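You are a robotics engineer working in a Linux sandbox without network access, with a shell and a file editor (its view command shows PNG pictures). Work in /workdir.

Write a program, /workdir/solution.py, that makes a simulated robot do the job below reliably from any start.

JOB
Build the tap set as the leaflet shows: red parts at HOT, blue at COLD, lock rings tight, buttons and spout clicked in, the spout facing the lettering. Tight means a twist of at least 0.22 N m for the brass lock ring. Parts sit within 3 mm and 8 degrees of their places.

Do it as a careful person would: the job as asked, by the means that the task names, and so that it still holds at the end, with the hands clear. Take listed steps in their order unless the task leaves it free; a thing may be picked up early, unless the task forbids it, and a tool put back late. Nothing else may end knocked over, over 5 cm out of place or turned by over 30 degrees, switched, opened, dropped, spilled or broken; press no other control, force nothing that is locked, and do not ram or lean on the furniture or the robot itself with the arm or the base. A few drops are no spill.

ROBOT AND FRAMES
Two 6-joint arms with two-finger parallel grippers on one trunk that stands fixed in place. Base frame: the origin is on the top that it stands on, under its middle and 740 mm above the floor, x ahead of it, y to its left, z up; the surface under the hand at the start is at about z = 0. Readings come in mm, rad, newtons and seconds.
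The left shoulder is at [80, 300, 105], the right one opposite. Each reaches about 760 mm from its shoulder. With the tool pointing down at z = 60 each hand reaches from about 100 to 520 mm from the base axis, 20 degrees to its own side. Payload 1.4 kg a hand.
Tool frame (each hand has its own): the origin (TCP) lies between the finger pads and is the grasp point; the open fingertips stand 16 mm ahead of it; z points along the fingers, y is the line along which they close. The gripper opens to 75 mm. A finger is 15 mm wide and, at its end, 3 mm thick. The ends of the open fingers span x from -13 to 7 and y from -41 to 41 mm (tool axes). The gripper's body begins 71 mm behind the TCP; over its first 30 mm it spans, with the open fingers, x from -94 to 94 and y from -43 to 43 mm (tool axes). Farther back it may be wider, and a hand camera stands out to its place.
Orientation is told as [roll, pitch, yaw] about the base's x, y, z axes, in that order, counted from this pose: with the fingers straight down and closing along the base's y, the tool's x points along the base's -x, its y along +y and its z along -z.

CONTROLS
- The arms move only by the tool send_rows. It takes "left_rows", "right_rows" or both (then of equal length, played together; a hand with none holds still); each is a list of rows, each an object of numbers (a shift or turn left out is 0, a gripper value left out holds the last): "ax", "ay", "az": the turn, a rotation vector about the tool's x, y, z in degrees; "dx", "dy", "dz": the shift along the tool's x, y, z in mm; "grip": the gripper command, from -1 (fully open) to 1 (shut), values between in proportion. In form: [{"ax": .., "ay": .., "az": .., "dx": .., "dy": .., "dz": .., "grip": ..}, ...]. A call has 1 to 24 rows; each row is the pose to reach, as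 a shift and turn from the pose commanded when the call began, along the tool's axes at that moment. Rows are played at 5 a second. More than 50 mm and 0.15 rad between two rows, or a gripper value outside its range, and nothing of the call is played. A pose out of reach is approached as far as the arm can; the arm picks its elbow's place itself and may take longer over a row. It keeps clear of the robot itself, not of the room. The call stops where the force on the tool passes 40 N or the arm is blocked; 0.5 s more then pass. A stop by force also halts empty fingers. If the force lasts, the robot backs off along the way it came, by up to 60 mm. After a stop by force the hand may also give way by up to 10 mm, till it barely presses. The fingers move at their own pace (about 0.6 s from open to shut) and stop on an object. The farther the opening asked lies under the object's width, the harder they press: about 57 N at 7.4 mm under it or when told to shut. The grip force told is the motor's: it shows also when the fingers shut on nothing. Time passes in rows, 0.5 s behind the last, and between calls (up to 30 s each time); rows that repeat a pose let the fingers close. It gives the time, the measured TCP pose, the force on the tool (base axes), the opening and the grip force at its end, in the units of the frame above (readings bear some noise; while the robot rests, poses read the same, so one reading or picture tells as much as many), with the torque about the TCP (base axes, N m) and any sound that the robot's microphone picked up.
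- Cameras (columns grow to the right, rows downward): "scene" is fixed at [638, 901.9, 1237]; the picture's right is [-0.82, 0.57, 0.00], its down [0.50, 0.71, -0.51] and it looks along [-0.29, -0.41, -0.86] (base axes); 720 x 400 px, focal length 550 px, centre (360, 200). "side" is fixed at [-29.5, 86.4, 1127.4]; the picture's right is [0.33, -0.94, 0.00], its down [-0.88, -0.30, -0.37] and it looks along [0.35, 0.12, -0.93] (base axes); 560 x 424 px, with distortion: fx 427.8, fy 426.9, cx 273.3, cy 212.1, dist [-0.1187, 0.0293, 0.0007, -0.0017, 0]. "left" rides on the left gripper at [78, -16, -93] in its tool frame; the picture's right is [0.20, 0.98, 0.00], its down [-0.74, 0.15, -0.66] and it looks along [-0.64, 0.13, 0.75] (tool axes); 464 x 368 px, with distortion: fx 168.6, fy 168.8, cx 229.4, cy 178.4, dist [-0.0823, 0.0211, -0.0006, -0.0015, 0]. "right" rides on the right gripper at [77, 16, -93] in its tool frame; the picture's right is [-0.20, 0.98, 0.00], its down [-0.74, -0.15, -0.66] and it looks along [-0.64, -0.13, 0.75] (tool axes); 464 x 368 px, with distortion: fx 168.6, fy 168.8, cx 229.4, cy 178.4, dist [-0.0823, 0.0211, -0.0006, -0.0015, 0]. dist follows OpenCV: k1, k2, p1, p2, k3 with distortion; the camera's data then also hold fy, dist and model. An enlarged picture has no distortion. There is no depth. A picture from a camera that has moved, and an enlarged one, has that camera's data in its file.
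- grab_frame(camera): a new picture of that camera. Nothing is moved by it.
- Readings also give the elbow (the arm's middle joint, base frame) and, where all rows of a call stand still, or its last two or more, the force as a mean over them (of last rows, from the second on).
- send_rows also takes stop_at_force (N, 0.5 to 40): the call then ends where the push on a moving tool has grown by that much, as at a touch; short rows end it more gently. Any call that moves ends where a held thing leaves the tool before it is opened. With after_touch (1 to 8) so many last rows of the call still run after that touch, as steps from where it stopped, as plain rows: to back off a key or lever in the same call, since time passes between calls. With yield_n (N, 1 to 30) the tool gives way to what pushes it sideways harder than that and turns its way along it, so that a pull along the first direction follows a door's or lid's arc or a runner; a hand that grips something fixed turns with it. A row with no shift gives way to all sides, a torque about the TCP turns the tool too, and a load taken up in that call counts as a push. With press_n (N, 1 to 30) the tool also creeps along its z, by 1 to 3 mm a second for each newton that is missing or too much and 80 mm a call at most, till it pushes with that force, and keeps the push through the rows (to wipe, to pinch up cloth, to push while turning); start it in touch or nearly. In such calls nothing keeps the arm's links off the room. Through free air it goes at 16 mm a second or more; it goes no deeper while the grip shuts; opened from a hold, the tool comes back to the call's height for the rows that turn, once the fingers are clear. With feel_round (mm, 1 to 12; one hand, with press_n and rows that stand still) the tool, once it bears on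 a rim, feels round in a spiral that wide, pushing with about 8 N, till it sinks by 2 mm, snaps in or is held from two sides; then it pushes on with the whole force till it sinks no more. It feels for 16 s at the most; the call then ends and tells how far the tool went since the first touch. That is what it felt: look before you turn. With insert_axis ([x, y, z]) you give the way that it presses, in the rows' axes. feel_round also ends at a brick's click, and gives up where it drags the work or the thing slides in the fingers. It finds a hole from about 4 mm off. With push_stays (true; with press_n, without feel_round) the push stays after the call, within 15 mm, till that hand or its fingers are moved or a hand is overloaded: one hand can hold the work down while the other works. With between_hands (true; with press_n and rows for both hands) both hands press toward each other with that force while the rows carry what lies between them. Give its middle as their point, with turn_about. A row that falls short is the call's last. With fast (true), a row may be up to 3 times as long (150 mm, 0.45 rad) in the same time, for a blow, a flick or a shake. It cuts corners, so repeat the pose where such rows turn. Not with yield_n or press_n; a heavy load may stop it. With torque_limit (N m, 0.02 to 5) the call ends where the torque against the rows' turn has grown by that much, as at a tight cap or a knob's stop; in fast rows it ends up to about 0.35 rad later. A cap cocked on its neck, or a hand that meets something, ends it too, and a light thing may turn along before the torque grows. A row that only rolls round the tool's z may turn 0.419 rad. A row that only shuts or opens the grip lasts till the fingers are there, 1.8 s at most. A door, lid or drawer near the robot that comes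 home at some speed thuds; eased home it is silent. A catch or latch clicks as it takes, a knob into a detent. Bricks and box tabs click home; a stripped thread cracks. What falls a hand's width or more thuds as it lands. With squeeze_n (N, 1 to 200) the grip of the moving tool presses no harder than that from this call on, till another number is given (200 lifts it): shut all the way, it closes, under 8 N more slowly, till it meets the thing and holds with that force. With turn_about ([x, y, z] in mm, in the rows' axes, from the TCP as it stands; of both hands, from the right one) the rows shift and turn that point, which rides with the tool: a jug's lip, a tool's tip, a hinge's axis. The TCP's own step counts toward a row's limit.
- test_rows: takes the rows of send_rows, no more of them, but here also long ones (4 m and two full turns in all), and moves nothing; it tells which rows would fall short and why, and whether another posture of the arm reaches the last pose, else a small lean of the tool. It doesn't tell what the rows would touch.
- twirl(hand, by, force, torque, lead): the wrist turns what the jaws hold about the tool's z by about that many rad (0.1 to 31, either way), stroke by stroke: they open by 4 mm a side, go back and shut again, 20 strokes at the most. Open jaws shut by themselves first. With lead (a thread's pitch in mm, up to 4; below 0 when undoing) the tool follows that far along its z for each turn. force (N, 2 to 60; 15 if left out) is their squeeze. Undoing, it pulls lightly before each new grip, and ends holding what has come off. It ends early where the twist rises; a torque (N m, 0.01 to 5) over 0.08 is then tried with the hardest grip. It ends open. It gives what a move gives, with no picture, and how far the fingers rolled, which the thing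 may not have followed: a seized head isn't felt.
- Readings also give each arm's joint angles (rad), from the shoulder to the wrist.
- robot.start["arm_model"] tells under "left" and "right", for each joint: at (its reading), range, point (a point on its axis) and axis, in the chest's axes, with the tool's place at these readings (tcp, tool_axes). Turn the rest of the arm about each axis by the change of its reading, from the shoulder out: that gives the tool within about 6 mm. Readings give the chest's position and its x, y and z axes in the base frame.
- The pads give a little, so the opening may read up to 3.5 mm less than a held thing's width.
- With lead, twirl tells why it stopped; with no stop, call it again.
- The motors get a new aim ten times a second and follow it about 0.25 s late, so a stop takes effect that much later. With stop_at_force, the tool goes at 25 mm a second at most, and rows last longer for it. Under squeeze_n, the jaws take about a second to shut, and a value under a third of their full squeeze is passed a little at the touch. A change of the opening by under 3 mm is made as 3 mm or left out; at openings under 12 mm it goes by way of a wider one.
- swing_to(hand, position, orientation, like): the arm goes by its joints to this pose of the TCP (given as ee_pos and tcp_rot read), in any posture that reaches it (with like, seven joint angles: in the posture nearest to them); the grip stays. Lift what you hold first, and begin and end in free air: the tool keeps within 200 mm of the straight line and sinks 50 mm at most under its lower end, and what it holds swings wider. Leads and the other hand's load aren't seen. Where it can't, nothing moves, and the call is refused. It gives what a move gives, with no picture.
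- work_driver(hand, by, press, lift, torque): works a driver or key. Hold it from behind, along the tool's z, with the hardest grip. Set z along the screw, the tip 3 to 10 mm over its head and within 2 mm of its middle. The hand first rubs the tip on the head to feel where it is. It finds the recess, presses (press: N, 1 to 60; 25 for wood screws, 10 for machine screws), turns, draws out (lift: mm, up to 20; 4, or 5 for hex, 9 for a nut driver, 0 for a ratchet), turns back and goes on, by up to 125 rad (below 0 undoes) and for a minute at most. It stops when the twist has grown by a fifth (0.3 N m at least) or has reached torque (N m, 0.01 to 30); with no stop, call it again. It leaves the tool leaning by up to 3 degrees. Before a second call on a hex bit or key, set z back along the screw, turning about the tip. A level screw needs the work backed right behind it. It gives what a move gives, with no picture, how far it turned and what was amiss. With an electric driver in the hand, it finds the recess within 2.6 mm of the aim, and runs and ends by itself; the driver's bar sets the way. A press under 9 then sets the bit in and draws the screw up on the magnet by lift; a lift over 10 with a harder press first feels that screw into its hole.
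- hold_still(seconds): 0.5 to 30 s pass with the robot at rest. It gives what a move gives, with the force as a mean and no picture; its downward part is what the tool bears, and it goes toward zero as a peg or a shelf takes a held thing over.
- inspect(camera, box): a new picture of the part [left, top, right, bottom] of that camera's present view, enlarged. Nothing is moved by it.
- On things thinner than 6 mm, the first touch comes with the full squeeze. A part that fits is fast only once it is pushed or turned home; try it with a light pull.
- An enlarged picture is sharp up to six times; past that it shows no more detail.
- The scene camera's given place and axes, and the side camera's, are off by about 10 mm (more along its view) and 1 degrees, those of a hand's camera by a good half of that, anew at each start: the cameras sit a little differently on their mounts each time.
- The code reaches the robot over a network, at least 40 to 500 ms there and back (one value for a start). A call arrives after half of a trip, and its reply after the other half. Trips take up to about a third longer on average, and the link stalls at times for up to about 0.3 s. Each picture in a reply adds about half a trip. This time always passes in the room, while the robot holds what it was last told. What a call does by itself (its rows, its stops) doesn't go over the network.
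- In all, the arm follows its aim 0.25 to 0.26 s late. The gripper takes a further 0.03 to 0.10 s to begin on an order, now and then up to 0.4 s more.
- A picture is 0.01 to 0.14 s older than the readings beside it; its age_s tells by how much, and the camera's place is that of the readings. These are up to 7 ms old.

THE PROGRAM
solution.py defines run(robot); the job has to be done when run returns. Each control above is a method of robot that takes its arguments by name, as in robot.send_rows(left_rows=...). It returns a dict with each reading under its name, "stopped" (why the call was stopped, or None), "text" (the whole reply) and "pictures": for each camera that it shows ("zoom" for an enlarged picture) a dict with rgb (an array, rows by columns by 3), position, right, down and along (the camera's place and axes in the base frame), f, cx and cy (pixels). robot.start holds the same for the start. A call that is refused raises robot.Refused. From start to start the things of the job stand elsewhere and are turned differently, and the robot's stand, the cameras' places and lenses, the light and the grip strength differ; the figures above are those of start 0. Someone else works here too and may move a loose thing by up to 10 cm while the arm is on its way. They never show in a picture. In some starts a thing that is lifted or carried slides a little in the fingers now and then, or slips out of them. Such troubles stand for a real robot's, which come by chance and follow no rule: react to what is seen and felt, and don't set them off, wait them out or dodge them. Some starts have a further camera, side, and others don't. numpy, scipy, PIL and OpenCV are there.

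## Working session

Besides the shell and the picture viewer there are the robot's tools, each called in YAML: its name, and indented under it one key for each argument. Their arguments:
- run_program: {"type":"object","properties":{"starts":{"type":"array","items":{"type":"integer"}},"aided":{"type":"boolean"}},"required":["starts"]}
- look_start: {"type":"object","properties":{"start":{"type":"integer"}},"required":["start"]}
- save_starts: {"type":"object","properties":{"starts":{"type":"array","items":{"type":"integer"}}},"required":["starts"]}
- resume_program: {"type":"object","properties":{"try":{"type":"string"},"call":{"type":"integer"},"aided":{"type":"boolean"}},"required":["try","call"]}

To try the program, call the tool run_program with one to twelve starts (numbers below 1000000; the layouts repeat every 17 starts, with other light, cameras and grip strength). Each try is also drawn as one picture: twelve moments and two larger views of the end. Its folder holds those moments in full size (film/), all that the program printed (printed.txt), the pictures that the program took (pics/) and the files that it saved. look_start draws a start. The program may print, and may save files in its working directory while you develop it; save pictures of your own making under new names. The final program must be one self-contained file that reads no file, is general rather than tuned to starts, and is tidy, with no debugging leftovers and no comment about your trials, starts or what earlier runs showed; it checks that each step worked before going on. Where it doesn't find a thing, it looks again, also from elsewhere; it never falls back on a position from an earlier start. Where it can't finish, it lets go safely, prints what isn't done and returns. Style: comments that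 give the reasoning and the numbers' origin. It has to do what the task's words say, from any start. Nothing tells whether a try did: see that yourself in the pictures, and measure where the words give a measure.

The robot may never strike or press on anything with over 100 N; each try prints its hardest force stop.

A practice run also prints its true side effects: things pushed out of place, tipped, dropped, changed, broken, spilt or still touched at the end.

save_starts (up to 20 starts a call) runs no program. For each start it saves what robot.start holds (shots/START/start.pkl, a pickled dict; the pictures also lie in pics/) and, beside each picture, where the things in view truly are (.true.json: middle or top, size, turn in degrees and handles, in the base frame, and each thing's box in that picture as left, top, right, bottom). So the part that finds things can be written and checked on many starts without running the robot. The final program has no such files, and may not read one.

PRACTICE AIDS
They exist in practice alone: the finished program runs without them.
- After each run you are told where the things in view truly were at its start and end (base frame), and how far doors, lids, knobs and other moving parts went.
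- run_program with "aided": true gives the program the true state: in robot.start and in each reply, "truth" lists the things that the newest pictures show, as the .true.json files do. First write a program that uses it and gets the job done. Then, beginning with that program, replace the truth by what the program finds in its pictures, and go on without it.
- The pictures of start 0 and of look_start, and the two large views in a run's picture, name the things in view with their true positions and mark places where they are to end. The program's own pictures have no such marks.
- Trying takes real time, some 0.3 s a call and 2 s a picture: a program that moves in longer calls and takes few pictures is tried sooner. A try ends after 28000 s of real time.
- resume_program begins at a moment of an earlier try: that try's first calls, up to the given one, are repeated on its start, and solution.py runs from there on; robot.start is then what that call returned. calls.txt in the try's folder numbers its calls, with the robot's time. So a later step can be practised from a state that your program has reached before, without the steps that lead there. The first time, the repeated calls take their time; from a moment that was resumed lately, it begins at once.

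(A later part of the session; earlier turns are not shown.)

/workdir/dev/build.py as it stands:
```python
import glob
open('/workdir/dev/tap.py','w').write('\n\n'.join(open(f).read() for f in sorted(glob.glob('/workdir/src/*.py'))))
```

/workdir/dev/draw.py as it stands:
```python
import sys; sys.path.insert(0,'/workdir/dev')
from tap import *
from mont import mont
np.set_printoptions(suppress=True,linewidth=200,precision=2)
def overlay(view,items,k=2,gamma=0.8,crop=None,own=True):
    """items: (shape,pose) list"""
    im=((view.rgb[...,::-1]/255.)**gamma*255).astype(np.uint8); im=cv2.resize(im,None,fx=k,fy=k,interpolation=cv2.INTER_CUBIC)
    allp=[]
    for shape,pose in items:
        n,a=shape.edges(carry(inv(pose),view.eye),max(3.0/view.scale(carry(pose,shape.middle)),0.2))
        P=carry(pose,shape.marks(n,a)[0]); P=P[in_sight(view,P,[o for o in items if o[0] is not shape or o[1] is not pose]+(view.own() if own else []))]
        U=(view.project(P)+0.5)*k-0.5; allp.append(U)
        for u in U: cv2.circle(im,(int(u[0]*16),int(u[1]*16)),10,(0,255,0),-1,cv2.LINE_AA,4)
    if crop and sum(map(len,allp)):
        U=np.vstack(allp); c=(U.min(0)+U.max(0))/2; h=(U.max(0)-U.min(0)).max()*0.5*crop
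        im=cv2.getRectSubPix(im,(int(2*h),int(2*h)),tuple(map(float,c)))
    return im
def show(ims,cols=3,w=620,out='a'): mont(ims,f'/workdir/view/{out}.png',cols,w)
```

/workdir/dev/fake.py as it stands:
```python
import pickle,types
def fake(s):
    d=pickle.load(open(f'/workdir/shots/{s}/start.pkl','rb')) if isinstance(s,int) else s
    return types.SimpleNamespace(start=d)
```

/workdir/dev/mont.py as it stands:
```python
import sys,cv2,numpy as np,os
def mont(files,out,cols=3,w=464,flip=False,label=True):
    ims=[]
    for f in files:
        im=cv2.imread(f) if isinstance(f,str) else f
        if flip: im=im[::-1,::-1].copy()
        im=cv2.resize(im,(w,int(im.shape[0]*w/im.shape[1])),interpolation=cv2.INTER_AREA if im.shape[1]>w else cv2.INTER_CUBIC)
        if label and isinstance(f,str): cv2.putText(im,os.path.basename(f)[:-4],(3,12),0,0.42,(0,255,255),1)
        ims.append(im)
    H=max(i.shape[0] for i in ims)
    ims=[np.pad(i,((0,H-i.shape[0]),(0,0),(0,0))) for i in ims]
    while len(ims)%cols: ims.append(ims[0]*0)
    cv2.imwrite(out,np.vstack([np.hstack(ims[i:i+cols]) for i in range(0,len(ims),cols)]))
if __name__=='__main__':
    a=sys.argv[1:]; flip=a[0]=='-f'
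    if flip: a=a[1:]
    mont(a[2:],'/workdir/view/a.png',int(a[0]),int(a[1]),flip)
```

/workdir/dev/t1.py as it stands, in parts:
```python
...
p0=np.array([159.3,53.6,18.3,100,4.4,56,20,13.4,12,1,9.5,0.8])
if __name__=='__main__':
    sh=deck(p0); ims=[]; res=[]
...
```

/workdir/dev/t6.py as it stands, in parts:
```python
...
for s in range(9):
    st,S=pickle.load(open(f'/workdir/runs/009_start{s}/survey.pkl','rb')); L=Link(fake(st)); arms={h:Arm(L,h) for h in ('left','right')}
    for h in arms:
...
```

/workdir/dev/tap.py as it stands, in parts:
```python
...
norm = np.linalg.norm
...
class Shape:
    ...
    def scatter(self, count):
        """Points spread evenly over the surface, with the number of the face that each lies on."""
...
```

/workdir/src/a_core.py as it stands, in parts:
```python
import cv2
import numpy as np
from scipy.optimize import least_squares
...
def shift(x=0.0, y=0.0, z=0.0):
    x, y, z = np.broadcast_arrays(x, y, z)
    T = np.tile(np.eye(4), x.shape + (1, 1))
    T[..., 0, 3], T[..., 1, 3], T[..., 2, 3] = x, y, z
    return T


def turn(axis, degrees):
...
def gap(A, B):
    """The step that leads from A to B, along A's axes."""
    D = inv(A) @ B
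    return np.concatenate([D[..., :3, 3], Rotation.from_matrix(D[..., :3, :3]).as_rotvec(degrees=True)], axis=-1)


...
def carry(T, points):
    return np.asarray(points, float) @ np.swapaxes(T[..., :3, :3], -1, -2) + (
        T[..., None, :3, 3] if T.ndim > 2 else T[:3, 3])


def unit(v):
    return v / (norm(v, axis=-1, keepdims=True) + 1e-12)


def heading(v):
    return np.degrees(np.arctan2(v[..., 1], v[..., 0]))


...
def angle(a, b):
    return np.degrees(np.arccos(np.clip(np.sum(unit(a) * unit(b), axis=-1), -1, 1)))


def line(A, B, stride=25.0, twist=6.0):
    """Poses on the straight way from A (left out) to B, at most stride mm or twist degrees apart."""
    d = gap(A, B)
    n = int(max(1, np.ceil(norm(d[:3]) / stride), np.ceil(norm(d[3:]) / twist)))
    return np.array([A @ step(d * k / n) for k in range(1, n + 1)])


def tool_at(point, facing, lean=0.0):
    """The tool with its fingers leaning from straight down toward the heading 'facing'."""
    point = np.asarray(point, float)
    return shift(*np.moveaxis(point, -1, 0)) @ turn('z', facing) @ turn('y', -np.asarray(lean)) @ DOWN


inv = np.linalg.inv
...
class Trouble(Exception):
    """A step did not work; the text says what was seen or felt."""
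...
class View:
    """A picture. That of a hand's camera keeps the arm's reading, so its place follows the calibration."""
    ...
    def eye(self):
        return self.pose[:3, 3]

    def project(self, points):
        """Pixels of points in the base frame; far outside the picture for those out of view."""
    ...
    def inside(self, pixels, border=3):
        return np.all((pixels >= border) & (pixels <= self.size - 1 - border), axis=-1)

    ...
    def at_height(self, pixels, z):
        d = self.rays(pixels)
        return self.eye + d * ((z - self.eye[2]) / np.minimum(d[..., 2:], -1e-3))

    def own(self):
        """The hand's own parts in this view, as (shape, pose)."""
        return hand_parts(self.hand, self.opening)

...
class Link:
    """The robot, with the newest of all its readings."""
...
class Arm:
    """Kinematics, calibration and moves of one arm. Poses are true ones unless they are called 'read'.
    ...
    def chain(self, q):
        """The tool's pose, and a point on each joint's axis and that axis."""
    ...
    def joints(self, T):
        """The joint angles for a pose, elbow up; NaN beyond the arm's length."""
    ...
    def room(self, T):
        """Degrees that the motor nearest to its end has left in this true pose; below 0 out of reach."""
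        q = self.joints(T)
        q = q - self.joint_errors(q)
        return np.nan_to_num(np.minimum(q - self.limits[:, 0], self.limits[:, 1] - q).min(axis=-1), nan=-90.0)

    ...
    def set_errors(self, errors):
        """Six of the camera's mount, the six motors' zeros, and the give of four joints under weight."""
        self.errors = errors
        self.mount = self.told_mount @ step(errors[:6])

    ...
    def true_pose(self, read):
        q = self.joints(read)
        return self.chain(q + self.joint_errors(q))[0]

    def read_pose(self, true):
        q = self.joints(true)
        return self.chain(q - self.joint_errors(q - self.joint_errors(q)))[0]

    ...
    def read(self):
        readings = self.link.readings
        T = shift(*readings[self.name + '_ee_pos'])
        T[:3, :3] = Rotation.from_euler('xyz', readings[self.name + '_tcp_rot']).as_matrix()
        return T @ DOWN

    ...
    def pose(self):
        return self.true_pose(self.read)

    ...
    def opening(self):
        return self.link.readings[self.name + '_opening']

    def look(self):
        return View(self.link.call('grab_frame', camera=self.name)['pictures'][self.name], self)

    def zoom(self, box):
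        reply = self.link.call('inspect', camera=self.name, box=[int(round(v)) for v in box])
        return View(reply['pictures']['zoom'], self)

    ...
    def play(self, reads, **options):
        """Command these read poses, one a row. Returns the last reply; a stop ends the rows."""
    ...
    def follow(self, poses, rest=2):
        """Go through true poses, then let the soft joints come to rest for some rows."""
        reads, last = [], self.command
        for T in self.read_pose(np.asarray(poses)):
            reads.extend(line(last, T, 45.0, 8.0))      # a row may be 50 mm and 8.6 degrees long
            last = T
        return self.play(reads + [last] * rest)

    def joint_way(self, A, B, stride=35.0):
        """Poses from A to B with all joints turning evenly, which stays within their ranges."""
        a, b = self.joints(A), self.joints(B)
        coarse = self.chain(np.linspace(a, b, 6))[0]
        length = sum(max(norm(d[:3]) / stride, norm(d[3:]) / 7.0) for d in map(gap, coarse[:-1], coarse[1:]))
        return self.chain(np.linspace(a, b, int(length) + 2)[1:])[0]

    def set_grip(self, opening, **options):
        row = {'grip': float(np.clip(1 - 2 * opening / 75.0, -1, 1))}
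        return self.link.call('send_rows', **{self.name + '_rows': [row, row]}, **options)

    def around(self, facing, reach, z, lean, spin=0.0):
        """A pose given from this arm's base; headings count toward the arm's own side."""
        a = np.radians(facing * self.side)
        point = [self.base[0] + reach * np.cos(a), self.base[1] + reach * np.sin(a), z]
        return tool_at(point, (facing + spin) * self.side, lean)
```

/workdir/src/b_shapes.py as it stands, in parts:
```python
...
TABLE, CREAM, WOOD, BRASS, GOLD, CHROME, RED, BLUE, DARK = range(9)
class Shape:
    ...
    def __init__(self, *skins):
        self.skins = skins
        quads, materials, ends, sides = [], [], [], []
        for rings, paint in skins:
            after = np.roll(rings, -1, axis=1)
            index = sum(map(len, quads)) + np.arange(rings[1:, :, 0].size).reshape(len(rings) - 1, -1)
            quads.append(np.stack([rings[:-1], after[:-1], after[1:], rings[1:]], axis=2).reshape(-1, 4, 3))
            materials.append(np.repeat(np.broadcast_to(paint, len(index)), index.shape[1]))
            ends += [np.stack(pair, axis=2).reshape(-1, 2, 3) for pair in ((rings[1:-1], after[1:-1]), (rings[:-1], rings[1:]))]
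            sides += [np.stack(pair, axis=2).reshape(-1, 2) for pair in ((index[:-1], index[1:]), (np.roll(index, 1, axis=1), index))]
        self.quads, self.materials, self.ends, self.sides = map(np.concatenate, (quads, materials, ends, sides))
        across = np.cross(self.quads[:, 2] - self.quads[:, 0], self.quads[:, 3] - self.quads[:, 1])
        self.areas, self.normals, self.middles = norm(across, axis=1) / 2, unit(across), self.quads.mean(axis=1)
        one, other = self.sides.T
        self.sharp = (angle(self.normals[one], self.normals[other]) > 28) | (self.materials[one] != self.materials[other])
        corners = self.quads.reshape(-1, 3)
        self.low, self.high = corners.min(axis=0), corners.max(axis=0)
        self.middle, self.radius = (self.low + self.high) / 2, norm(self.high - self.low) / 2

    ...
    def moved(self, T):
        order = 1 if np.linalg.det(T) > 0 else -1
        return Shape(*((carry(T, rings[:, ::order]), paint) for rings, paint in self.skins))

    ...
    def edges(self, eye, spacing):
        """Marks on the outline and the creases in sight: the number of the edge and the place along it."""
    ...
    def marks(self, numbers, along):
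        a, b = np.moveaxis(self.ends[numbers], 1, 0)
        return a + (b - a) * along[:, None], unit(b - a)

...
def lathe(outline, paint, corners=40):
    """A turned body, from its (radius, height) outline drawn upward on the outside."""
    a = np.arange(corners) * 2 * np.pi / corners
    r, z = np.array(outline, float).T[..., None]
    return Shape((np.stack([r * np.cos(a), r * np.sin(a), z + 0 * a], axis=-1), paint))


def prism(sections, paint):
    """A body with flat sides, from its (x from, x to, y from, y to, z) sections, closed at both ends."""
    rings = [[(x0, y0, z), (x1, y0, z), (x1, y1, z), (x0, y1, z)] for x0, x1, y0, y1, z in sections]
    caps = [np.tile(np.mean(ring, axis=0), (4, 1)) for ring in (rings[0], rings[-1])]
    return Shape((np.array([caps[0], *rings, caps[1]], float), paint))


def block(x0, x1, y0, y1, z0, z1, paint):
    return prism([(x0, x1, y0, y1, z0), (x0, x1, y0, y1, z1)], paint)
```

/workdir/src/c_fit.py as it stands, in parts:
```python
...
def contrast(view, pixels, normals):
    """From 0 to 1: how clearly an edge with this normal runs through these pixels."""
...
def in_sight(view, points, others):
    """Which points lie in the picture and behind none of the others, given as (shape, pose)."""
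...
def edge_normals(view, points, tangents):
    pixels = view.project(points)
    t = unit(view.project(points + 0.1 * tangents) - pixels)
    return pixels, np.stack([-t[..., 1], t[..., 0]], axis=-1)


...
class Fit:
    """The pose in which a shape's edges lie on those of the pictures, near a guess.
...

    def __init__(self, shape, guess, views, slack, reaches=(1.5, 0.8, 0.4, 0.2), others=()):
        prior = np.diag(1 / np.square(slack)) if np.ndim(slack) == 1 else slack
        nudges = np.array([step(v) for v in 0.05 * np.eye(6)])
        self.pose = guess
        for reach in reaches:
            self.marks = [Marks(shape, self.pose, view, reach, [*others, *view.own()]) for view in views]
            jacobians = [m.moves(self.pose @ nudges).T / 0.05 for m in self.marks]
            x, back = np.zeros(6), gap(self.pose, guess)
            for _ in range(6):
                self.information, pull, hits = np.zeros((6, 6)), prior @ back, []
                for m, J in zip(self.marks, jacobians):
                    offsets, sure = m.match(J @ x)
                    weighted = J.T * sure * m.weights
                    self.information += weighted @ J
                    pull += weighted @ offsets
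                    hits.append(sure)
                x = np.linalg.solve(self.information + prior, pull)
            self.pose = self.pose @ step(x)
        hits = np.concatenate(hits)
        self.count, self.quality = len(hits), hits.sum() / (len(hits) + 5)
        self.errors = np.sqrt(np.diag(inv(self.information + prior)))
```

```bash
cd /workdir; cat > src/b_things.py <<'E'
# The finger's sections from its root to its tip, for the finger on the +y side with its pad at y = 0.
FINGER = [(-72, 9, 3.2, 29, -66), (-62, 7.8, 2.5, 22.6, -55), (-25.8, 7.4, -0.4, 6.3, -15.2), (-7.1, 7.7, -0.4, 1.75, 9.7),
          (-4, 5.5, -0.4, 1.7, 11.7)]
MIRROR = np.diag([1.0, -1.0, 1.0, 1.0])
BODY = block(-90, 12, -43, 43, -150, -68, DARK)


@functools.lru_cache(64)
def fingers(opening, sections=5):
    finger = prism(FINGER[-sections:], DARK).moved(shift(y=opening / 2))
    return finger + finger.moved(MIRROR)


def hand_parts(hand, opening):
    return [(fingers(round(opening, 1)), hand), (BODY, hand)]


# The deck's frame: the origin on its top at the middle seat, x away from the lettering, y toward HOT.
DECK_HEIGHT, SEAT_HEIGHT, SEAT_PITCH = 55.0, 12.8, 100.0
SEAT = lathe([(9.5, 0), (13.55, 0), (13.55, SEAT_HEIGHT), (9.5, SEAT_HEIGHT), (9.5, 0)], BRASS)
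DECK = (block(-58.1, 49.5, -159.8, 159.8, -17.4, 0, CREAM) + block(-58.1, 49.5, -159.8, -142, -DECK_HEIGHT, -17.4, CREAM)
        + block(-58.1, 49.5, 142, 159.8, -DECK_HEIGHT, -17.4, CREAM)
        + SEAT.moved(shift(y=-SEAT_PITCH)) + SEAT + SEAT.moved(shift(y=SEAT_PITCH)))
E
python3 - <<'E'
p='/workdir/src/a_core.py'; s=open(p).read()
s=s.replace('import cv2\n','import functools\nimport itertools\n\nimport cv2\n')
open(p,'w').write(s)
p='/workdir/src/b_shapes.py'; s=open(p).read()
s=s.replace('''        self.sharp = (angle(self.normals[one], self.normals[other]) > 28) | (self.materials[one] != self.materials[other])
''','''        self.sharp = (angle(self.normals[one], self.normals[other]) > 28) | (self.materials[one] != self.materials[other])
        self.sharp &= (self.materials[one] != DARK) | (self.materials[other] != DARK)      # these creases do not show
''')
open(p,'w').write(s)
p='/workdir/src/c_fit.py'; s=open(p).read()
s=s.replace("reaches=(1.5, 0.8, 0.4, 0.2), others=()):","reaches=(1.5, 0.8, 0.4, 0.2), others=(), past_hand=True):")
s=s.replace("[*others, *view.own()])","[*others, *view.own() * past_hand])")
s+='''

def edge_scores(shape, pose, offsets, view, tolerance, others=()):
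    """For each shift of the pose (mm, base axes): the mean contrast within a tolerance (mm) of its edges."""
    scale = view.scale(carry(pose, shape.middle))
    points, tangents = shape.marks(*shape.edges(carry(inv(pose), view.eye), max(3 / scale, shape.radius / 20)))
    seen = in_sight(view, carry(pose, points), others)
    points = carry(pose, points[seen])
    normals = edge_normals(view, points, tangents[seen] @ pose[:3, :3].T)[1]
    sectors = np.round(heading(normals) / 22.5).astype(int) % 8
    pixels = view.project(points + offsets[:, None])
    column, row = np.moveaxis(np.clip(np.round(pixels), 0, view.size - 1).astype(int), -1, 0)
    values = edge_maps(view, int(min(tolerance * scale, 12)))[sectors, row, column] * view.inside(pixels)
    return values.sum(axis=1) / (len(points) + 5)


def edge_maps(view, radius):
    """For eight directions of an edge, the best contrast within this many pixels."""
    maps = view.__dict__.setdefault('edge_maps', {})
    if 0 not in maps:
        pixels = np.stack(np.meshgrid(*map(np.arange, view.size)), axis=-1)
        normals = turn('z', np.arange(8) * 22.5)[:, :2, 0].astype(np.float32)
        maps[0] = np.array([contrast(view, pixels, normal)[0] for normal in normals])
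    if radius not in maps:
        disc = cv2.getStructuringElement(cv2.MORPH_ELLIPSE, (2 * radius + 1,) * 2)
        maps[radius] = np.array([cv2.dilate(m, disc) for m in maps[0]])
    return maps[radius]


def grid(*spans):
    """All combinations of the values from -extent to extent, for each (extent, spacing)."""
    return np.array(list(itertools.product(*(np.arange(-(e // s), e // s + 1) * s for e, s in spans))), float)
'''
open(p,'w').write(s)
E
python3 dev/build.py; cat > dev/t7.py <<'E'
from draw import *
from fake import fake
import pickle,time
def see(view):
    tips=fingers(round(view.opening,1),4)
    offs=grid((16,2),(16,2),(28,4))@view.pose[:3,:3].T
    sc=edge_scores(tips,view.hand,offs,view,1.2); g=shift(*offs[sc.argmax()])@view.hand
    return tips,Fit(tips,g,[view],[4,4,4,.7,.7,.7],past_hand=False),sc.max()
if __name__=='__main__':
  R={};ims=[]
  for s in range(9):
    st,S=pickle.load(open(f'/workdir/runs/009_start{s}/survey.pkl','rb')); L=Link(fake(st)); arms={h:Arm(L,h) for h in ('left','right')}
    for hand,op,pics in S:
        if len(pics)<4: continue
        L.readings[hand+'_opening']=op; v=View(pics[3],arms[hand]); t0=time.time(); tips,f,sc=see(v)
        e=gap(arms[hand].told_mount,inv(f.pose)@v.pose); d=gap(v.hand,f.pose)
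        print(s,hand,op,round(sc,2),round(f.quality,2),'cam',e,'tool',d[:3],f.errors,round(time.time()-t0,2)); R.setdefault(hand,[]).append(np.r_[e,d[:3]])
        if len(ims)<8 and s%3==0: ims.append(overlay(v,[(tips,f.pose)],own=False))
  for h in R: print(h,np.mean(R[h],0),np.std(R[h],0))
  show(ims,4,464)
E
cd dev; python3 t7.py
```

```text
0 left 74.9 0.63 0.75 cam [-4.67 -2.52  7.22 -0.2  -0.1  -0.07] tool [ 4.07  4.13 -6.85] [0.08 0.07 0.12 0.16 0.19 0.18] 0.24
0 left 74.9 0.7 0.79 cam [-4.52 -2.57  7.27 -0.2  -0.16 -0.08] tool [ 4.06  4.1  -6.92] [0.08 0.07 0.11 0.15 0.19 0.18] 0.13
0 right 74.9 0.71 0.79 cam [-4.75  0.84  3.97 -0.1   0.37 -0.11] tool [ 2.49  4.6  -2.29] [0.07 0.08 0.11 0.16 0.17 0.18] 0.13
0 right 74.9 0.74 0.79 cam [-4.77  0.9   4.01 -0.05  0.37 -0.1 ] tool [ 2.49  4.61 -2.35] [0.07 0.08 0.11 0.16 0.18 0.19] 0.13
1 left 75.0 0.78 0.81 cam [  2.84  -0.43 -12.25  -0.01  -0.53  -0.18] tool [-8.47  0.15  9.02] [0.08 0.06 0.11 0.11 0.15 0.15] 0.14
1 left 75.0 0.8 0.81 cam [  2.75  -0.48 -12.22  -0.02  -0.5   -0.19] tool [-8.47  0.16  8.98] [0.08 0.06 0.11 0.11 0.15 0.15] 0.13
1 right 75.0 0.74 0.77 cam [ -0.66   7.45 -14.18  -0.08   0.33   0.26] tool [-3.41 -0.89 15.71] [0.08 0.07 0.11 0.13 0.15 0.16] 0.13
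1 right 75.0 0.8 0.78 cam [ -0.77   7.56 -14.14  -0.01   0.37   0.25] tool [-3.44 -0.88 15.65] [0.08 0.07 0.11 0.13 0.15 0.16] 0.13
2 left 75.1 0.74 0.8 cam [ 4.3   2.2   1.33 -0.44  0.   -0.34] tool [ 2.34 -4.86  1.03] [0.07 0.09 0.12 0.19 0.16 0.2 ] 0.13
2 left 75.1 0.76 0.81 cam [ 4.35  2.17  1.37 -0.44 -0.01 -0.33] tool [ 2.33 -4.87  0.98] [0.07 0.09 0.12 0.19 0.16 0.2 ] 0.13
2 right 75.1 0.78 0.8 cam [-3.75 -2.08  1.03 -0.29  0.16  0.1 ] tool [-1.12  3.25 -1.73] [0.07 0.07 0.11 0.14 0.18 0.17] 0.12
2 right 75.1 0.8 0.8 cam [-3.82 -2.11  1.03 -0.29  0.19  0.09] tool [-1.14  3.25 -1.74] [0.07 0.07 0.11 0.14 0.17 0.17] 0.13
3 left 75.1 0.68 0.78 cam [ 3.39  1.54 -5.02 -0.04 -0.17 -0.16] tool [-2.63 -2.52  4.88] [0.08 0.07 0.12 0.14 0.16 0.16] 0.13
3 left 75.1 0.76 0.81 cam [ 3.54  1.35 -4.98 -0.14 -0.23 -0.15] tool [-2.59 -2.54  4.87] [0.08 0.07 0.12 0.14 0.16 0.16] 0.13
3 right 75.1 0.66 0.79 cam [ 1.76 -3.85  2.45 -0.7   0.54  0.79] tool [ 0.38 -2.86 -3.43] [0.08 0.07 0.1  0.13 0.19 0.17] 0.12
3 right 75.1 0.71 0.8 cam [ 1.72 -3.92  2.5  -0.72  0.56  0.79] tool [ 0.39 -2.85 -3.48] [0.08 0.07 0.1  0.13 0.19 0.16] 0.12
4 left 75.0 0.7 0.8 cam [-1.56  1.66  7.57 -0.27  0.07  0.23] tool [ 6.8   0.03 -4.25] [0.08 0.08 0.11 0.16 0.18 0.19] 0.13
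4 left 75.0 0.72 0.8 cam [-1.5   1.85  7.57 -0.15  0.05  0.26] tool [ 6.76  0.02 -4.28] [0.08 0.08 0.11 0.16 0.18 0.19] 0.13
4 right 75.0 0.75 0.8 cam [-2.91 -0.74  5.41  0.06 -0.27  0.22] tool [ 2.16  3.98 -4.65] [0.07 0.08 0.11 0.15 0.18 0.18] 0.13
4 right 75.0 0.77 0.79 cam [-2.97 -0.73  5.44  0.08 -0.25  0.2 ] tool [ 2.15  3.99 -4.7 ] [0.07 0.08 0.11 0.15 0.18 0.18] 0.13
5 left 75.0 0.75 0.8 cam [-0.61  2.55 -0.37  0.44  0.1   0.09] tool [1.01 0.18 1.35] [0.07 0.07 0.12 0.15 0.16 0.17] 0.13
5 left 75.0 0.77 0.8 cam [-0.73  2.47 -0.29  0.43  0.15  0.07] tool [1.02 0.2  1.25] [0.08 0.07 0.12 0.15 0.16 0.18] 0.13
5 right 75.0 0.72 0.79 cam [-0.82 -1.61  3.95 -0.49  0.01  0.5 ] tool [ 1.94  1.21 -3.37] [0.08 0.07 0.1  0.15 0.18 0.18] 0.13
5 right 75.0 0.74 0.81 cam [-0.86 -1.35  3.98 -0.32  0.02  0.48] tool [ 1.89  1.23 -3.45] [0.07 0.07 0.1  0.14 0.18 0.17] 0.14
6 left 75.1 0.76 0.8 cam [-0.88 -2.99 -4.68  0.42  0.42 -0.34] tool [-5.92  1.16  0.94] [0.08 0.06 0.11 0.13 0.17 0.16] 0.13
6 left 75.1 0.79 0.81 cam [-0.86 -3.1  -4.63  0.39  0.42 -0.35] tool [-5.92  1.16  0.88] [0.08 0.06 0.11 0.13 0.17 0.16] 0.13
6 right 75.1 0.7 0.78 cam [-1.75  6.09  4.76 -0.17 -0.05  0.09] tool [7.47 3.42 0.62] [0.07 0.09 0.11 0.18 0.17 0.2 ] 0.13
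6 right 75.1 0.77 0.8 cam [-0.87  6.43  4.72 -0.01 -0.44  0.07] tool [7.44 3.33 0.66] [0.07 0.09 0.11 0.19 0.17 0.21] 0.13
7 left 74.9 0.75 0.79 cam [-1.75  1.78 -6.28 -0.35 -0.12 -0.42] tool [-1.73  2.46  6.37] [0.08 0.07 0.11 0.13 0.16 0.16] 0.13
7 left 74.9 0.78 0.79 cam [-1.87  1.71 -6.23 -0.35 -0.07 -0.42] tool [-1.74  2.47  6.31] [0.08 0.07 0.11 0.13 0.16 0.17] 0.13
7 right 74.9 0.76 0.8 cam [-0.16  3.32 -3.96 -0.61  0.32  0.8 ] tool [ 1.08 -0.43  6.01] [0.07 0.07 0.11 0.14 0.15 0.16] 0.13
7 right 74.9 0.8 0.81 cam [-0.23  3.29 -3.9  -0.61  0.35  0.8 ] tool [ 1.09 -0.42  5.95] [0.07 0.07 0.11 0.14 0.15 0.16] 0.13
8 left 75.0 0.76 0.81 cam [ 1.01  5.35 -3.27  0.28  0.17 -0.29] tool [ 1.1  -1.61  5.61] [0.08 0.08 0.12 0.17 0.15 0.19] 0.12
8 left 75.0 0.79 0.81 cam [ 1.01  5.3  -3.24  0.27  0.17 -0.29] tool [ 1.1  -1.61  5.57] [0.08 0.08 0.12 0.17 0.15 0.19] 0.13
8 right 75.0 0.75 0.79 cam [ 2.38 -3.84  6.9  -1.12 -0.01  0.72] tool [ 3.71 -1.64 -6.25] [0.08 0.07 0.11 0.15 0.2  0.18] 0.12
8 right 75.0 0.76 0.79 cam [ 2.29 -3.81  6.9  -1.08  0.03  0.7 ] tool [ 3.68 -1.63 -6.28] [0.08 0.07 0.1  0.15 0.19 0.18] 0.13
left [ 0.24  0.99 -1.73 -0.02 -0.02 -0.17 -0.38 -0.1   1.98] [2.73 2.47 6.06 0.31 0.25 0.2  4.54 2.52 4.83]
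right [-1.16  0.66  1.16 -0.36  0.15  0.37  1.63  1.18  0.05] [2.24 3.95 6.16 0.36 0.28 0.32 2.87 2.58 6.45]
```

```bash
cd /workdir; cat > src/d_colour.py <<'E'
# ----------------------------------------------------------------------------------------------
# Colours
# ----------------------------------------------------------------------------------------------

def tints(view):
    """Warmth (red against blue) and greenness of each pixel, as logarithms, so shade has no effect."""
    if not hasattr(view, 'tints'):
        r, g, b = np.moveaxis(np.log(cv2.GaussianBlur(view.rgb.astype(np.float32), (0, 0), 0.8) + 8), -1, 0)
        view.tints = np.stack([r - b, g - (r + b) / 2], axis=-1)
    return view.tints


def blobs(view, mask, z):
    """The patches of a mask: their middles (base frame) if they lie at height z, and their widths in mm."""
    count, labels, stats, middles = cv2.connectedComponentsWithStats(mask.astype(np.uint8))
    keep = (stats[:, cv2.CC_STAT_AREA] >= 6) & (np.arange(count) > 0)
    if not keep.any():
        return np.zeros((0, 3)), np.zeros(0)
    places = view.at_height(middles[keep], z)
    depth = (places - view.eye) @ view.pose[:3, 2]
    # Toward the picture's rim a pixel covers less of a thing than at its centre.
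    areas = stats[keep, cv2.CC_STAT_AREA] * (depth / view.focal[0]) ** 2 * depth / norm(places - view.eye, axis=1)
    return places, np.sqrt(areas * 4 / np.pi)
E
cat > dev/t8.py <<'E'
from draw import *
from fake import fake
from t7 import see
import pickle,time
def deck_guesses(view):
    t=tints(view); P,w=blobs(view,(t[...,0]>0.6)&(t[...,1]>0.0),DECK_HEIGHT+7)
    P=P[(w>16)&(w<42)&(norm(P-view.eye,axis=1)<600)]
    for a,b in itertools.combinations(P,2):
        if 160<norm(a-b)<240:
            for c in P:
                if norm(c-(a+b)/2)<12:
                    for h in (0,180): yield shift(*((a+b+c)/3-[0,0,7]))@turn('z',heading(b-a)+90+h)
if __name__=='__main__':
  ims=[]
  for s in range(9):
    st,S=pickle.load(open(f'/workdir/runs/009_start{s}/survey.pkl','rb')); L=Link(fake(st)); arms={h:Arm(L,h) for h in ('left','right')}
    for hand,op,pics in S:
        if len(pics)<4: continue
        L.readings[hand+'_opening']=op; v=View(pics[3],arms[hand]); tips,f,sc=see(v); arms[hand].set_errors(np.r_[gap(arms[hand].told_mount,inv(f.pose)@v.pose),np.zeros(10)])
    for i,(hand,op,pics) in enumerate(S):
        V=[View(p,arms[hand]) for p in pics[:3]]
        fs=[(g,Fit(DECK,g,V,[10,10,10,3,3,3],(5,4,3,2,1,.5,.3))) for g in deck_guesses(V[0])]
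        if fs:
            g,f=max(fs,key=lambda x:x[1].quality); print(s,i,hand,[round(x[1].quality,2) for x in fs],f.count,f.pose[:3,3],heading(f.pose[:,0]).round(1),gap(g,f.pose))
            if i in (3,11): ims.append(overlay(V[0],[(DECK,f.pose)])[:450])
  show(ims,3,620)
E
python3 dev/build.py; cd dev; time python3 t8.py
```

```text
0 1 left [np.float64(0.72), np.float64(0.52)] 770 [277.89 197.03  52.24] 1.6 [ 3.6  -0.66 -2.76 -2.36  2.   -1.63]
0 2 left [np.float64(0.55), np.float64(0.73)] 894 [295.1  195.27  62.78] 2.1 [-4.5   5.36  7.78 -2.24 -0.78 -1.56]
1 8 right [np.float64(0.55), np.float64(0.73)] 729 [ 341.44 -200.32   57.63] 0.2 [-1.    1.03  2.63  0.23  0.09  0.19]
1 9 right [np.float64(0.53), np.float64(0.72)] 725 [ 341.2  -199.59   57.02] 0.3 [-0.78  1.02  2.02  0.29  0.33  0.11]
1 10 right [np.float64(0.71), np.float64(0.55)] 881 [ 338.47 -203.09   56.15] -0.0 [ 0.7   0.48  1.15 -0.54  0.36 -0.44]
1 11 right [np.float64(0.76), np.float64(0.55)] 756 [ 338.85 -202.32   56.1 ] 0.2 [ 0.76  0.39  1.1  -0.47  0.25 -0.5 ]
2 10 right [np.float64(0.72), np.float64(0.57)] 904 [ 333.51 -303.2    53.87] -1.5 [ 2.72  0.07 -1.13  0.15  1.78  0.15]
2 11 right [np.float64(0.75), np.float64(0.55)] 804 [ 332.74 -299.52   52.72] -1.3 [ 3.01 -0.19 -2.28  0.6   1.77  0.49]
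3 2 left [np.float64(0.55), np.float64(0.7)] 883 [334.06 248.54  55.58] -1.3 [1.18 0.39 0.58 0.1  1.25 0.15]
3 3 left [np.float64(0.52), np.float64(0.73)] 750 [333.13 250.96  55.34] -1.4 [1.21 0.32 0.34 0.47 1.18 0.46]
4 10 right [np.float64(0.73), np.float64(0.58)] 917 [ 325.44 -296.88   43.83] -2.4 [ 10.81  -0.54 -11.17   2.69   5.68   2.56]
4 11 right [np.float64(0.77), np.float64(0.53)] 711 [ 322.92 -289.82   41.86] -1.2 [  9.44  -0.73 -13.14   3.16   5.67   2.3 ]
5 11 right [np.float64(0.73), np.float64(0.56)] 833 [ 342.93 -307.44   60.57] 1.4 [-2.8   1.71  5.57 -2.01 -1.21 -1.51]
6 8 right [np.float64(0.56), np.float64(0.75)] 703 [ 329.24 -194.75   56.42] -2.4 [ 0.1  -1.12  1.42  2.57  0.71  2.43]
6 9 right [np.float64(0.55), np.float64(0.75)] 664 [ 330.02 -200.68   56.86] -3.0 [-1.15  1.6   1.86  1.89  0.48  2.22]
6 10 right [np.float64(0.73), np.float64(0.57)] 868 [ 347.41 -204.14   63.78] -3.3 [-6.2  -4.35  8.78  1.18 -1.3   1.29]
6 11 right [np.float64(0.76), np.float64(0.54)] 748 [ 347.54 -196.5    65.84] -2.6 [-6.59 -5.51 10.84  2.04 -1.37  1.32]
7 9 right [np.float64(0.56), np.float64(0.74)] 701 [ 330.18 -209.89   48.3 ] -1.7 [ 8.47  1.92 -6.7   0.4   2.72  0.58]
7 10 right [np.float64(0.74), np.float64(0.58)] 885 [ 339.94 -198.99   57.61] -2.0 [-0.66 -1.33  2.61  1.75  1.24  1.61]
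7 11 right [np.float64(0.77), np.float64(0.54)] 729 [ 338.49 -194.19   57.79] -1.3 [-0.44 -1.51  2.79  2.19  1.25  1.55]
8 8 right [np.float64(0.55), np.float64(0.74)] 732 [ 332.46 -181.84   59.43] -1.2 [-2.6  -2.03  4.43  4.06 -0.04  4.4 ]
8 10 right [np.float64(0.73), np.float64(0.57)] 892 [ 348.89 -198.84   67.75] -2.3 [-11.53  -7.29  12.75   1.8   -2.88   2.14]
8 11 right [np.float64(0.77), np.float64(0.55)] 754 [ 350.06 -194.15   69.42] -1.5 [-10.14  -7.79  14.42   2.14  -2.99   1.57]
real	0m8.240s
user	0m8.377s
sys	0m0.156s
```

View /workdir/view/a.png

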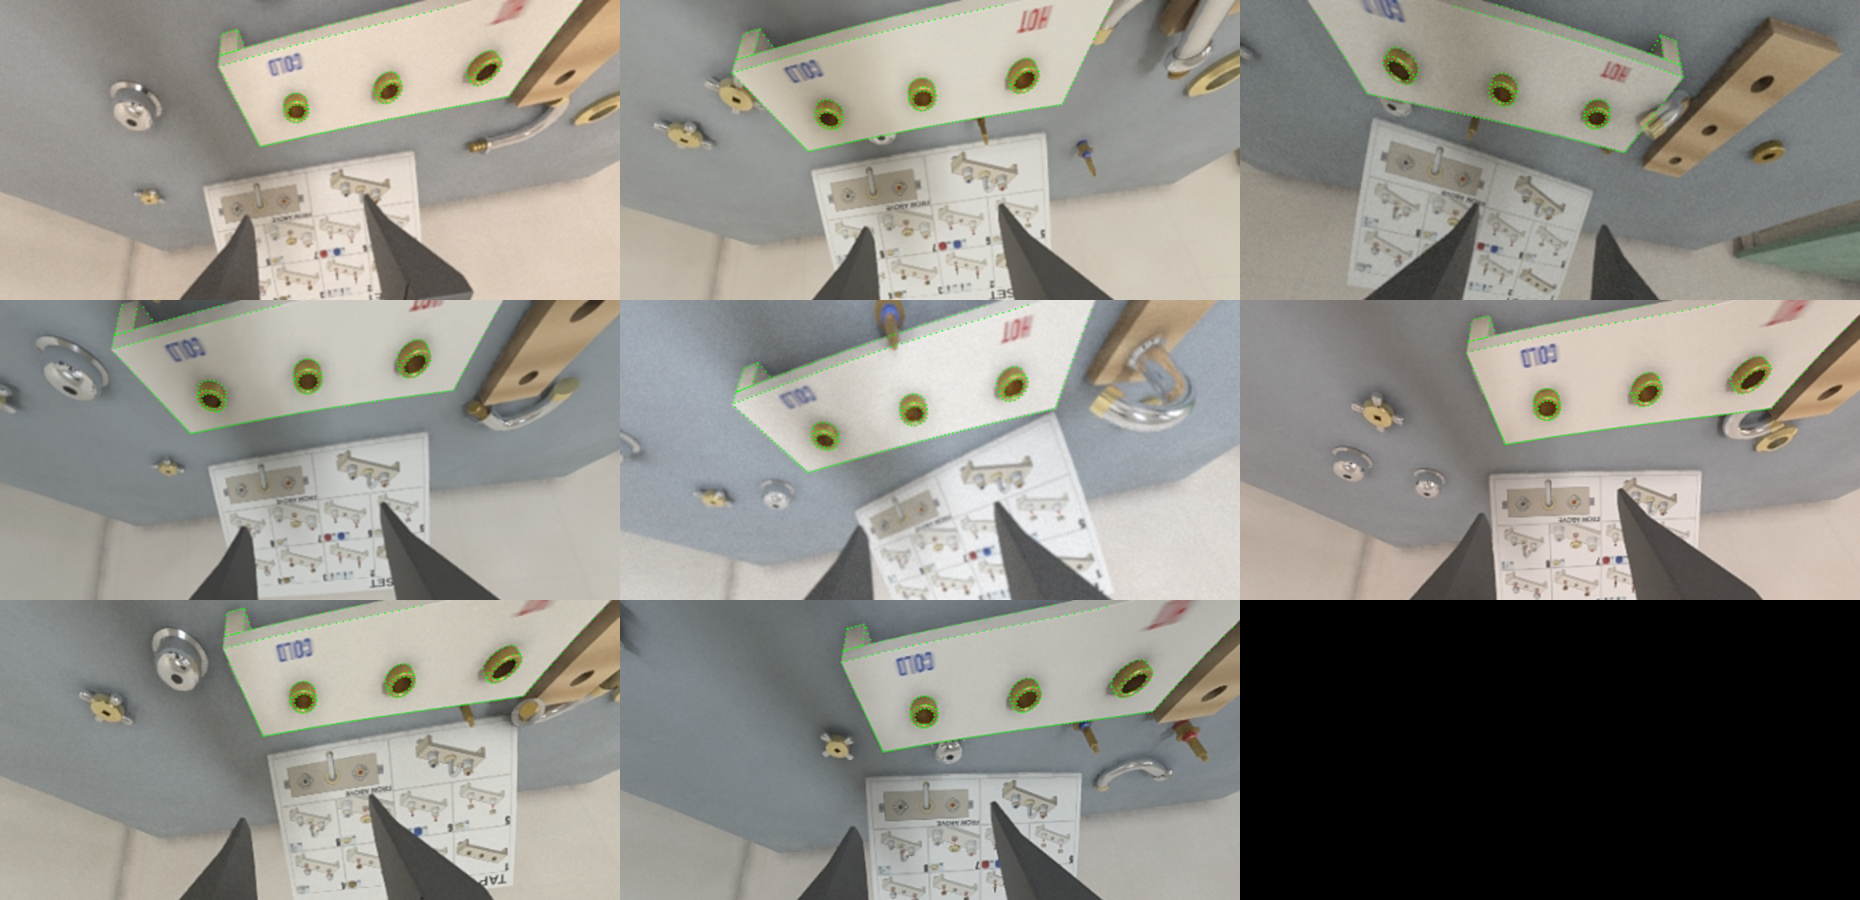

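```bash
cd /workdir; cat > src/e_room.py <<'E'
# ----------------------------------------------------------------------------------------------
# Room to move
# ----------------------------------------------------------------------------------------------

@functools.lru_cache(64)
def cloud(shape, spacing):
    return np.vstack([shape.scatter(int(shape.areas.sum() / spacing ** 2))[0], shape.low * [0, 0, 1]])[:-1]


@functools.lru_cache(64)
def hand_cloud(opening):
    """Points on the hand, densest at the fingertips, which come nearest to things."""
    corners = np.array(prism(FINGER, DARK).skins[0][0][1:-1])
    rails = [np.linspace(a, b, n).reshape(-1, 3) for a, b, n in zip(corners[:-1], corners[1:], (2, 6, 7, 2))]
    tip = np.linspace(corners[-2:, :2].reshape(-1, 3), corners[-2:, :1:-1].reshape(-1, 3), 2).reshape(-1, 3)
    finger = np.vstack([*rails, tip, corners.mean(axis=1)]) + [0, opening / 2, 0]
    return np.vstack([finger, finger * [1, -1, 1], cloud(BODY, 28.0), cloud(CAMERA, 20.0), cloud(WRIST, 35.0)])


class Heights:
    """The height of whatever stands at each place, for keeping clear of it."""

    CELL, CORNER, SIZE = 2.0, np.array([-300.0, -1100.0]), (650, 1100)

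    def __init__(self, things):
        self.maps = {0: np.zeros(self.SIZE, np.float32)}
        for shape, pose in things:
            points = carry(pose, cloud(shape, 1.2 if shape.radius < 200 else 2.5))
            np.maximum.at(self.maps[0], self.cells(points), points[:, 2].astype(np.float32))

    def cells(self, points):
        index = np.clip(((points[..., :2] - self.CORNER) / self.CELL).astype(int), 0, np.subtract(self.SIZE, 1))
        return index[..., 0], index[..., 1]

    def at(self, points, margin):
        """The greatest height within this margin of each point."""
        if margin not in self.maps:
            disc = cv2.getStructuringElement(cv2.MORPH_ELLIPSE, (2 * int(margin / self.CELL) + 1,) * 2)
            self.maps[margin] = cv2.dilate(self.maps[0], disc)
        return self.maps[margin][self.cells(points)]

    def clearance(self, poses, points, margin):
        """For each pose, how far the lowest of the points stays over what is within the margin."""
        placed = carry(poses, points)
        return np.min(placed[..., 2] - self.at(placed, margin), axis=-1)

    def shows(self, eyes, points):
        """Whether nothing stands between each eye and each point."""
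        ways = unit(eyes[..., None, :] - points)
        return np.all([self.at(p, 2) <= p[..., 2] + 2 for p in (points + ways * d for d in (8, 16, 28, 42, 60, 80, 110, 150))], axis=0)
E
python3 - <<'E'
p='/workdir/src/b_things.py'; s=open(p).read()
s=s.replace('''BODY = block(-90, 12, -43, 43, -150, -68, DARK)
''','''BODY = block(-92, 12, -43, 43, -130, -68, DARK)
CAMERA = block(55, 96, -35, 35, -125, -74, DARK)
WRIST = block(-90, 2, -45, 45, -215, -130, DARK)
''')
open(p,'w').write(s)
p='/workdir/src/e_room.py'; s=open(p).read()
s=s.replace("    return np.vstack([shape.scatter(int(shape.areas.sum() / spacing ** 2))[0], shape.low * [0, 0, 1]])[:-1]","    return shape.scatter(int(shape.areas.sum() / spacing ** 2))[0]")
open(p,'w').write(s)
E
cat > src/f_calib.py <<'E'
# ----------------------------------------------------------------------------------------------
# Calibration
# ----------------------------------------------------------------------------------------------

# Likely sizes of an arm's errors, in the order of Arm.set_errors: the camera's (from the robot's
# description), the motors' zeros (the roll's is the largest), and the joints' give.
LIKELY_ERRORS = np.array([4, 4, 7, 0.6, 0.6, 0.6, 1, 1, 1, 1, 1, 4, 0.2, 0.3, 0.6, 0.8])


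def box_round(view, points, rim=12):
    """The smallest box of the picture's proportions that holds those of the points that are in view."""
    pixels = view.project(points)
    pixels = pixels[view.inside(pixels, -20)]
    if not len(pixels):
        raise Trouble('the place to look at is out of view')
    low, high = pixels.min(axis=0) - rim, pixels.max(axis=0) + rim
    half = view.size / 2 * np.clip(np.max((high - low) / view.size), 1 / 6, 0.95)      # sharp up to six times
    middle = np.clip((low + high) / 2, half, view.size - half)
    return np.r_[middle - half, middle + half]


class Calibration:
    """Finds the arms' errors and the deck's place from sightings of the fingertips and of the deck."""

    def __init__(self, arms):
        self.arms, self.deck, self.fingers, self.sightings = arms, None, {}, []

    def see_fingers(self, arm):
        tips = fingers(round(arm.opening, 1), 4)
        view = arm.zoom(box_round(arm.lens(), carry(arm.pose, cloud(fingers(round(arm.opening, 1), 3), 3.0)), 25))
        offsets = grid((16, 2), (16, 2), (28, 4)) @ view.pose[:3, :3].T      # four times the likely error
        found = offsets[np.argmax(edge_scores(tips, view.hand, offsets, view, 1.2))]
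        fit = Fit(tips, shift(*found) @ view.hand, [view], [4, 4, 4, 0.7, 0.7, 0.7], past_hand=False)
        if fit.quality < 0.55:
            return False
        self.fingers[arm] = inv(view.pose) @ fit.pose
        self.solve()
        return True

    def add(self, view, fit):
        # Besides the fit's own error, the joints' play moves the deck by some 0.4 mm and 0.15 degrees.
        spread = inv(fit.information + 0.01 * np.eye(6)) * 4 + np.diag([0.4, 0.4, 0.4, 0.15, 0.15, 0.12]) ** 2
        self.sightings.append((view.arm, view.read, inv(view.pose) @ fit.pose, np.linalg.cholesky(inv(spread)).T))
        if self.deck is None:
            self.deck = shift(*fit.pose[:2, 3], DECK_HEIGHT) @ turn('z', heading(fit.pose[:, 0]))
        self.solve()

    def solve(self):
        def misfit(x):
            deck = shift(x[0], x[1], DECK_HEIGHT) @ turn('z', x[2])
            parts = []
            for arm, errors in zip(self.arms, x[3:].reshape(2, -1)):
                arm.set_errors(errors)
                parts.append(errors / LIKELY_ERRORS)
                if arm in self.fingers:
                    parts.append(gap(arm.mount @ self.fingers[arm], np.eye(4)) / [0.3, 0.3, 0.3, 0.4, 0.4, 0.4])
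                own = [s[1:] for s in self.sightings if s[0] is arm]
                if own:
                    reads, seen, weights = map(np.array, zip(*own))
                    parts.append((weights @ gap(arm.true_pose(reads) @ arm.mount @ seen, deck)[..., None]).ravel())
            return np.concatenate(parts)

        place = np.zeros(3) if self.deck is None else np.r_[self.deck[:2, 3], heading(self.deck[:, 0])]
        self.result = least_squares(misfit, np.concatenate([place, *(arm.errors for arm in self.arms)]), loss='soft_l1', f_scale=2.0)
        x = self.result.x
        misfit(x)
        if self.sightings:
            self.deck = shift(x[0], x[1], DECK_HEIGHT) @ turn('z', x[2])
E
python3 - <<'E'
p='/workdir/src/a_core.py'; s=open(p).read()
s=s.replace('''    def look(self):
''','''    def lens(self, pose=None):
        """A view for working out pixels only: that of the camera with the hand in this pose."""
        view = View(self.link.robot.start['pictures'][self.name])
        view.pose = (self.pose if pose is None else pose) @ self.mount
        return view

    def look(self):
''')
s=s.replace("box=[int(round(v)) for v in box]","box=[int(round(v)) for v in np.clip(box, 0, np.tile(self.lens().size, 2))]")
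open(p,'w').write(s)
E
python3 dev/build.py
cat > dev/exp.py <<'E'
"""helpers for experiments"""
import sys,pickle; sys.path.insert(0,'/workdir/dev')
from tap import *
np.set_printoptions(suppress=True,linewidth=200,precision=2)
def deck_guesses(view):
    t=tints(view); P,w=blobs(view,(t[...,0]>0.6)&(t[...,1]>0.0),DECK_HEIGHT+7)
    P=P[(w>16)&(w<42)&(norm(P-view.eye,axis=1)<600)]
    for a,b in itertools.combinations(P,2):
        if 160<norm(a-b)<240:
            for c in P:
                if norm(c-(a+b)/2)<12:
                    for h in (0,180): yield shift(*((a+b+c)/3-[0,0,7]))@turn('z',heading(b-a)+90+h)
def deck_views(a,deck):
    P=carry(deck,cloud(DECK,10.)); y=(P-deck[:3,3])@deck[:3,1]; out=[]
    for k in (y<10,y>-10):
        try: out.append(a.zoom(box_round(a.lens(),P[k])))
        except Trouble: pass
    return out
def setup(robot,both=False):
    L=Link(robot); arms=[Arm(L,h) for h in ('left','right')]; C=Calibration(arms)
    for a in arms:
        T=a.pose; a.follow(line(T,shift(z=45)@T@turn('y',-10)),0)
        a.follow(a.joint_way(a.pose,a.around(0,230,230,30)),3); print(a.name,C.see_fingers(a))
    for a in arms:
        if C.deck is not None: break
        for f in (0,-25):
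            a.follow(a.joint_way(a.pose,a.around(f,230,230,30)),3)
            v=a.look(); fs=[Fit(DECK,g,[v],[10,10,10,3,3,3],(5,4,3,2,1,.5,.3)) for g in deck_guesses(v)]
            if fs and max(f.quality for f in fs)>.62: C.add(v,max(fs,key=lambda f:f.quality)); break
        a.follow(a.joint_way(a.pose,a.around(0,230,230,30)),3)
    a=min(arms,key=lambda a:norm(a.base-C.deck[:3,3]))
    for x,y,z,lean,spin,side in ((-70,0,170,25,0,0),(-40,-80,125,15,35,0),(-50,80,125,15,-35,10),(-90,0,115,0,0,-12),(-20,0,150,30,-30,-15),(-20,60,140,25,40,15),(-60,-60,110,8,-20,15),(-10,0,110,15,0,0)):
        p=carry(C.deck,[x,y,z]); T=tool_at(p,heading(p-a.base)+spin,lean)@turn('x',side)
        if a.room(T)<3: print('skip',x,y,z); continue
        a.follow(a.joint_way(a.pose,T),3); V=deck_views(a,C.deck)
        f=Fit(DECK,C.deck,V,[5,5,5,2,2,2],(4,2,1,.5,.3,.2)); print(round(f.quality,2),gap(C.deck,f.pose)); C.add(V[0],f)
    print('errors',a.errors,'deck',C.deck[:3,3],heading(C.deck[:,0]),'cost',C.result.cost)
    return L,arms,C,a
E
cat > solution.py <<'E'
import sys; sys.path.insert(0,'/workdir/dev')
from exp import *
def run(robot):
    L,arms,C,a=setup(robot); log=[]
    def rec(tag):
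        r=L.readings; n=a.name
        log.append(dict(tag=tag,qc=a.joints(a.command),q=a.joints(a.read),F=np.array(r.get(n+'_mean force',r[n+'_ft_force'])),F1=np.array(r[n+'_ft_force']),M=np.array(r[n+'_torque']),pose=a.pose,t=r['clock']))
    tr=robot.start['truth']; P=np.array([t['centre'][:2] for t in tr if 'leaflet' not in t['name']])
    cand=[a.around(f,r,100,0) for f in range(-30,70,10) for r in (190,220,250,300,350)]
    cand=[T for T in cand if abs(carry(inv(C.deck),T[:3,3])[0]+4)>150 or abs(carry(inv(C.deck),T[:3,3])[1])>240]
    T0=max(cand,key=lambda T:norm(P-T[:2,3],axis=1).min()); print('spot',T0[:3,3])
    a.follow(a.joint_way(a.pose,shift(z=50)@T0@turn('y',-8)),0); a.follow(line(a.pose,T0),3); a.set_grip(20)
    rng=np.random.default_rng(0)
    for dither in (0,1,2):
        for k in range(8):
            q=a.joints(a.read_pose(T0))+rng.normal(0,1,6)*(2 if k%2 else 0.4)
            amp=np.array([.8,.8,.8,1.5,2,2])
            seq=[0,0,0] if dither==0 else [0,1,-.8,.6,-.45,.3,-.15,0,0] if dither==1 else [0,1,1,-.7,-.7,.45,.45,-.25,-.25,0,0]
            a.play(list(a.chain(np.array([q+amp*s for s in seq]))[0])); rec(('d',dither))
    for z in [60,40,30]+list(range(26,-22,-3)):
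        a.follow([shift(z=z-100)@T0],2); rec(('z',z))
    for d in ((8,0),(-8,0),(0,8),(0,-8)):
        a.follow([shift(*d,-118)@T0],2); rec(('s',d))
    a.follow(line(a.pose,T0))
    pickle.dump((log,a.errors,a.name),open('log.pkl','wb'))
E
```

```text
(no output)
```

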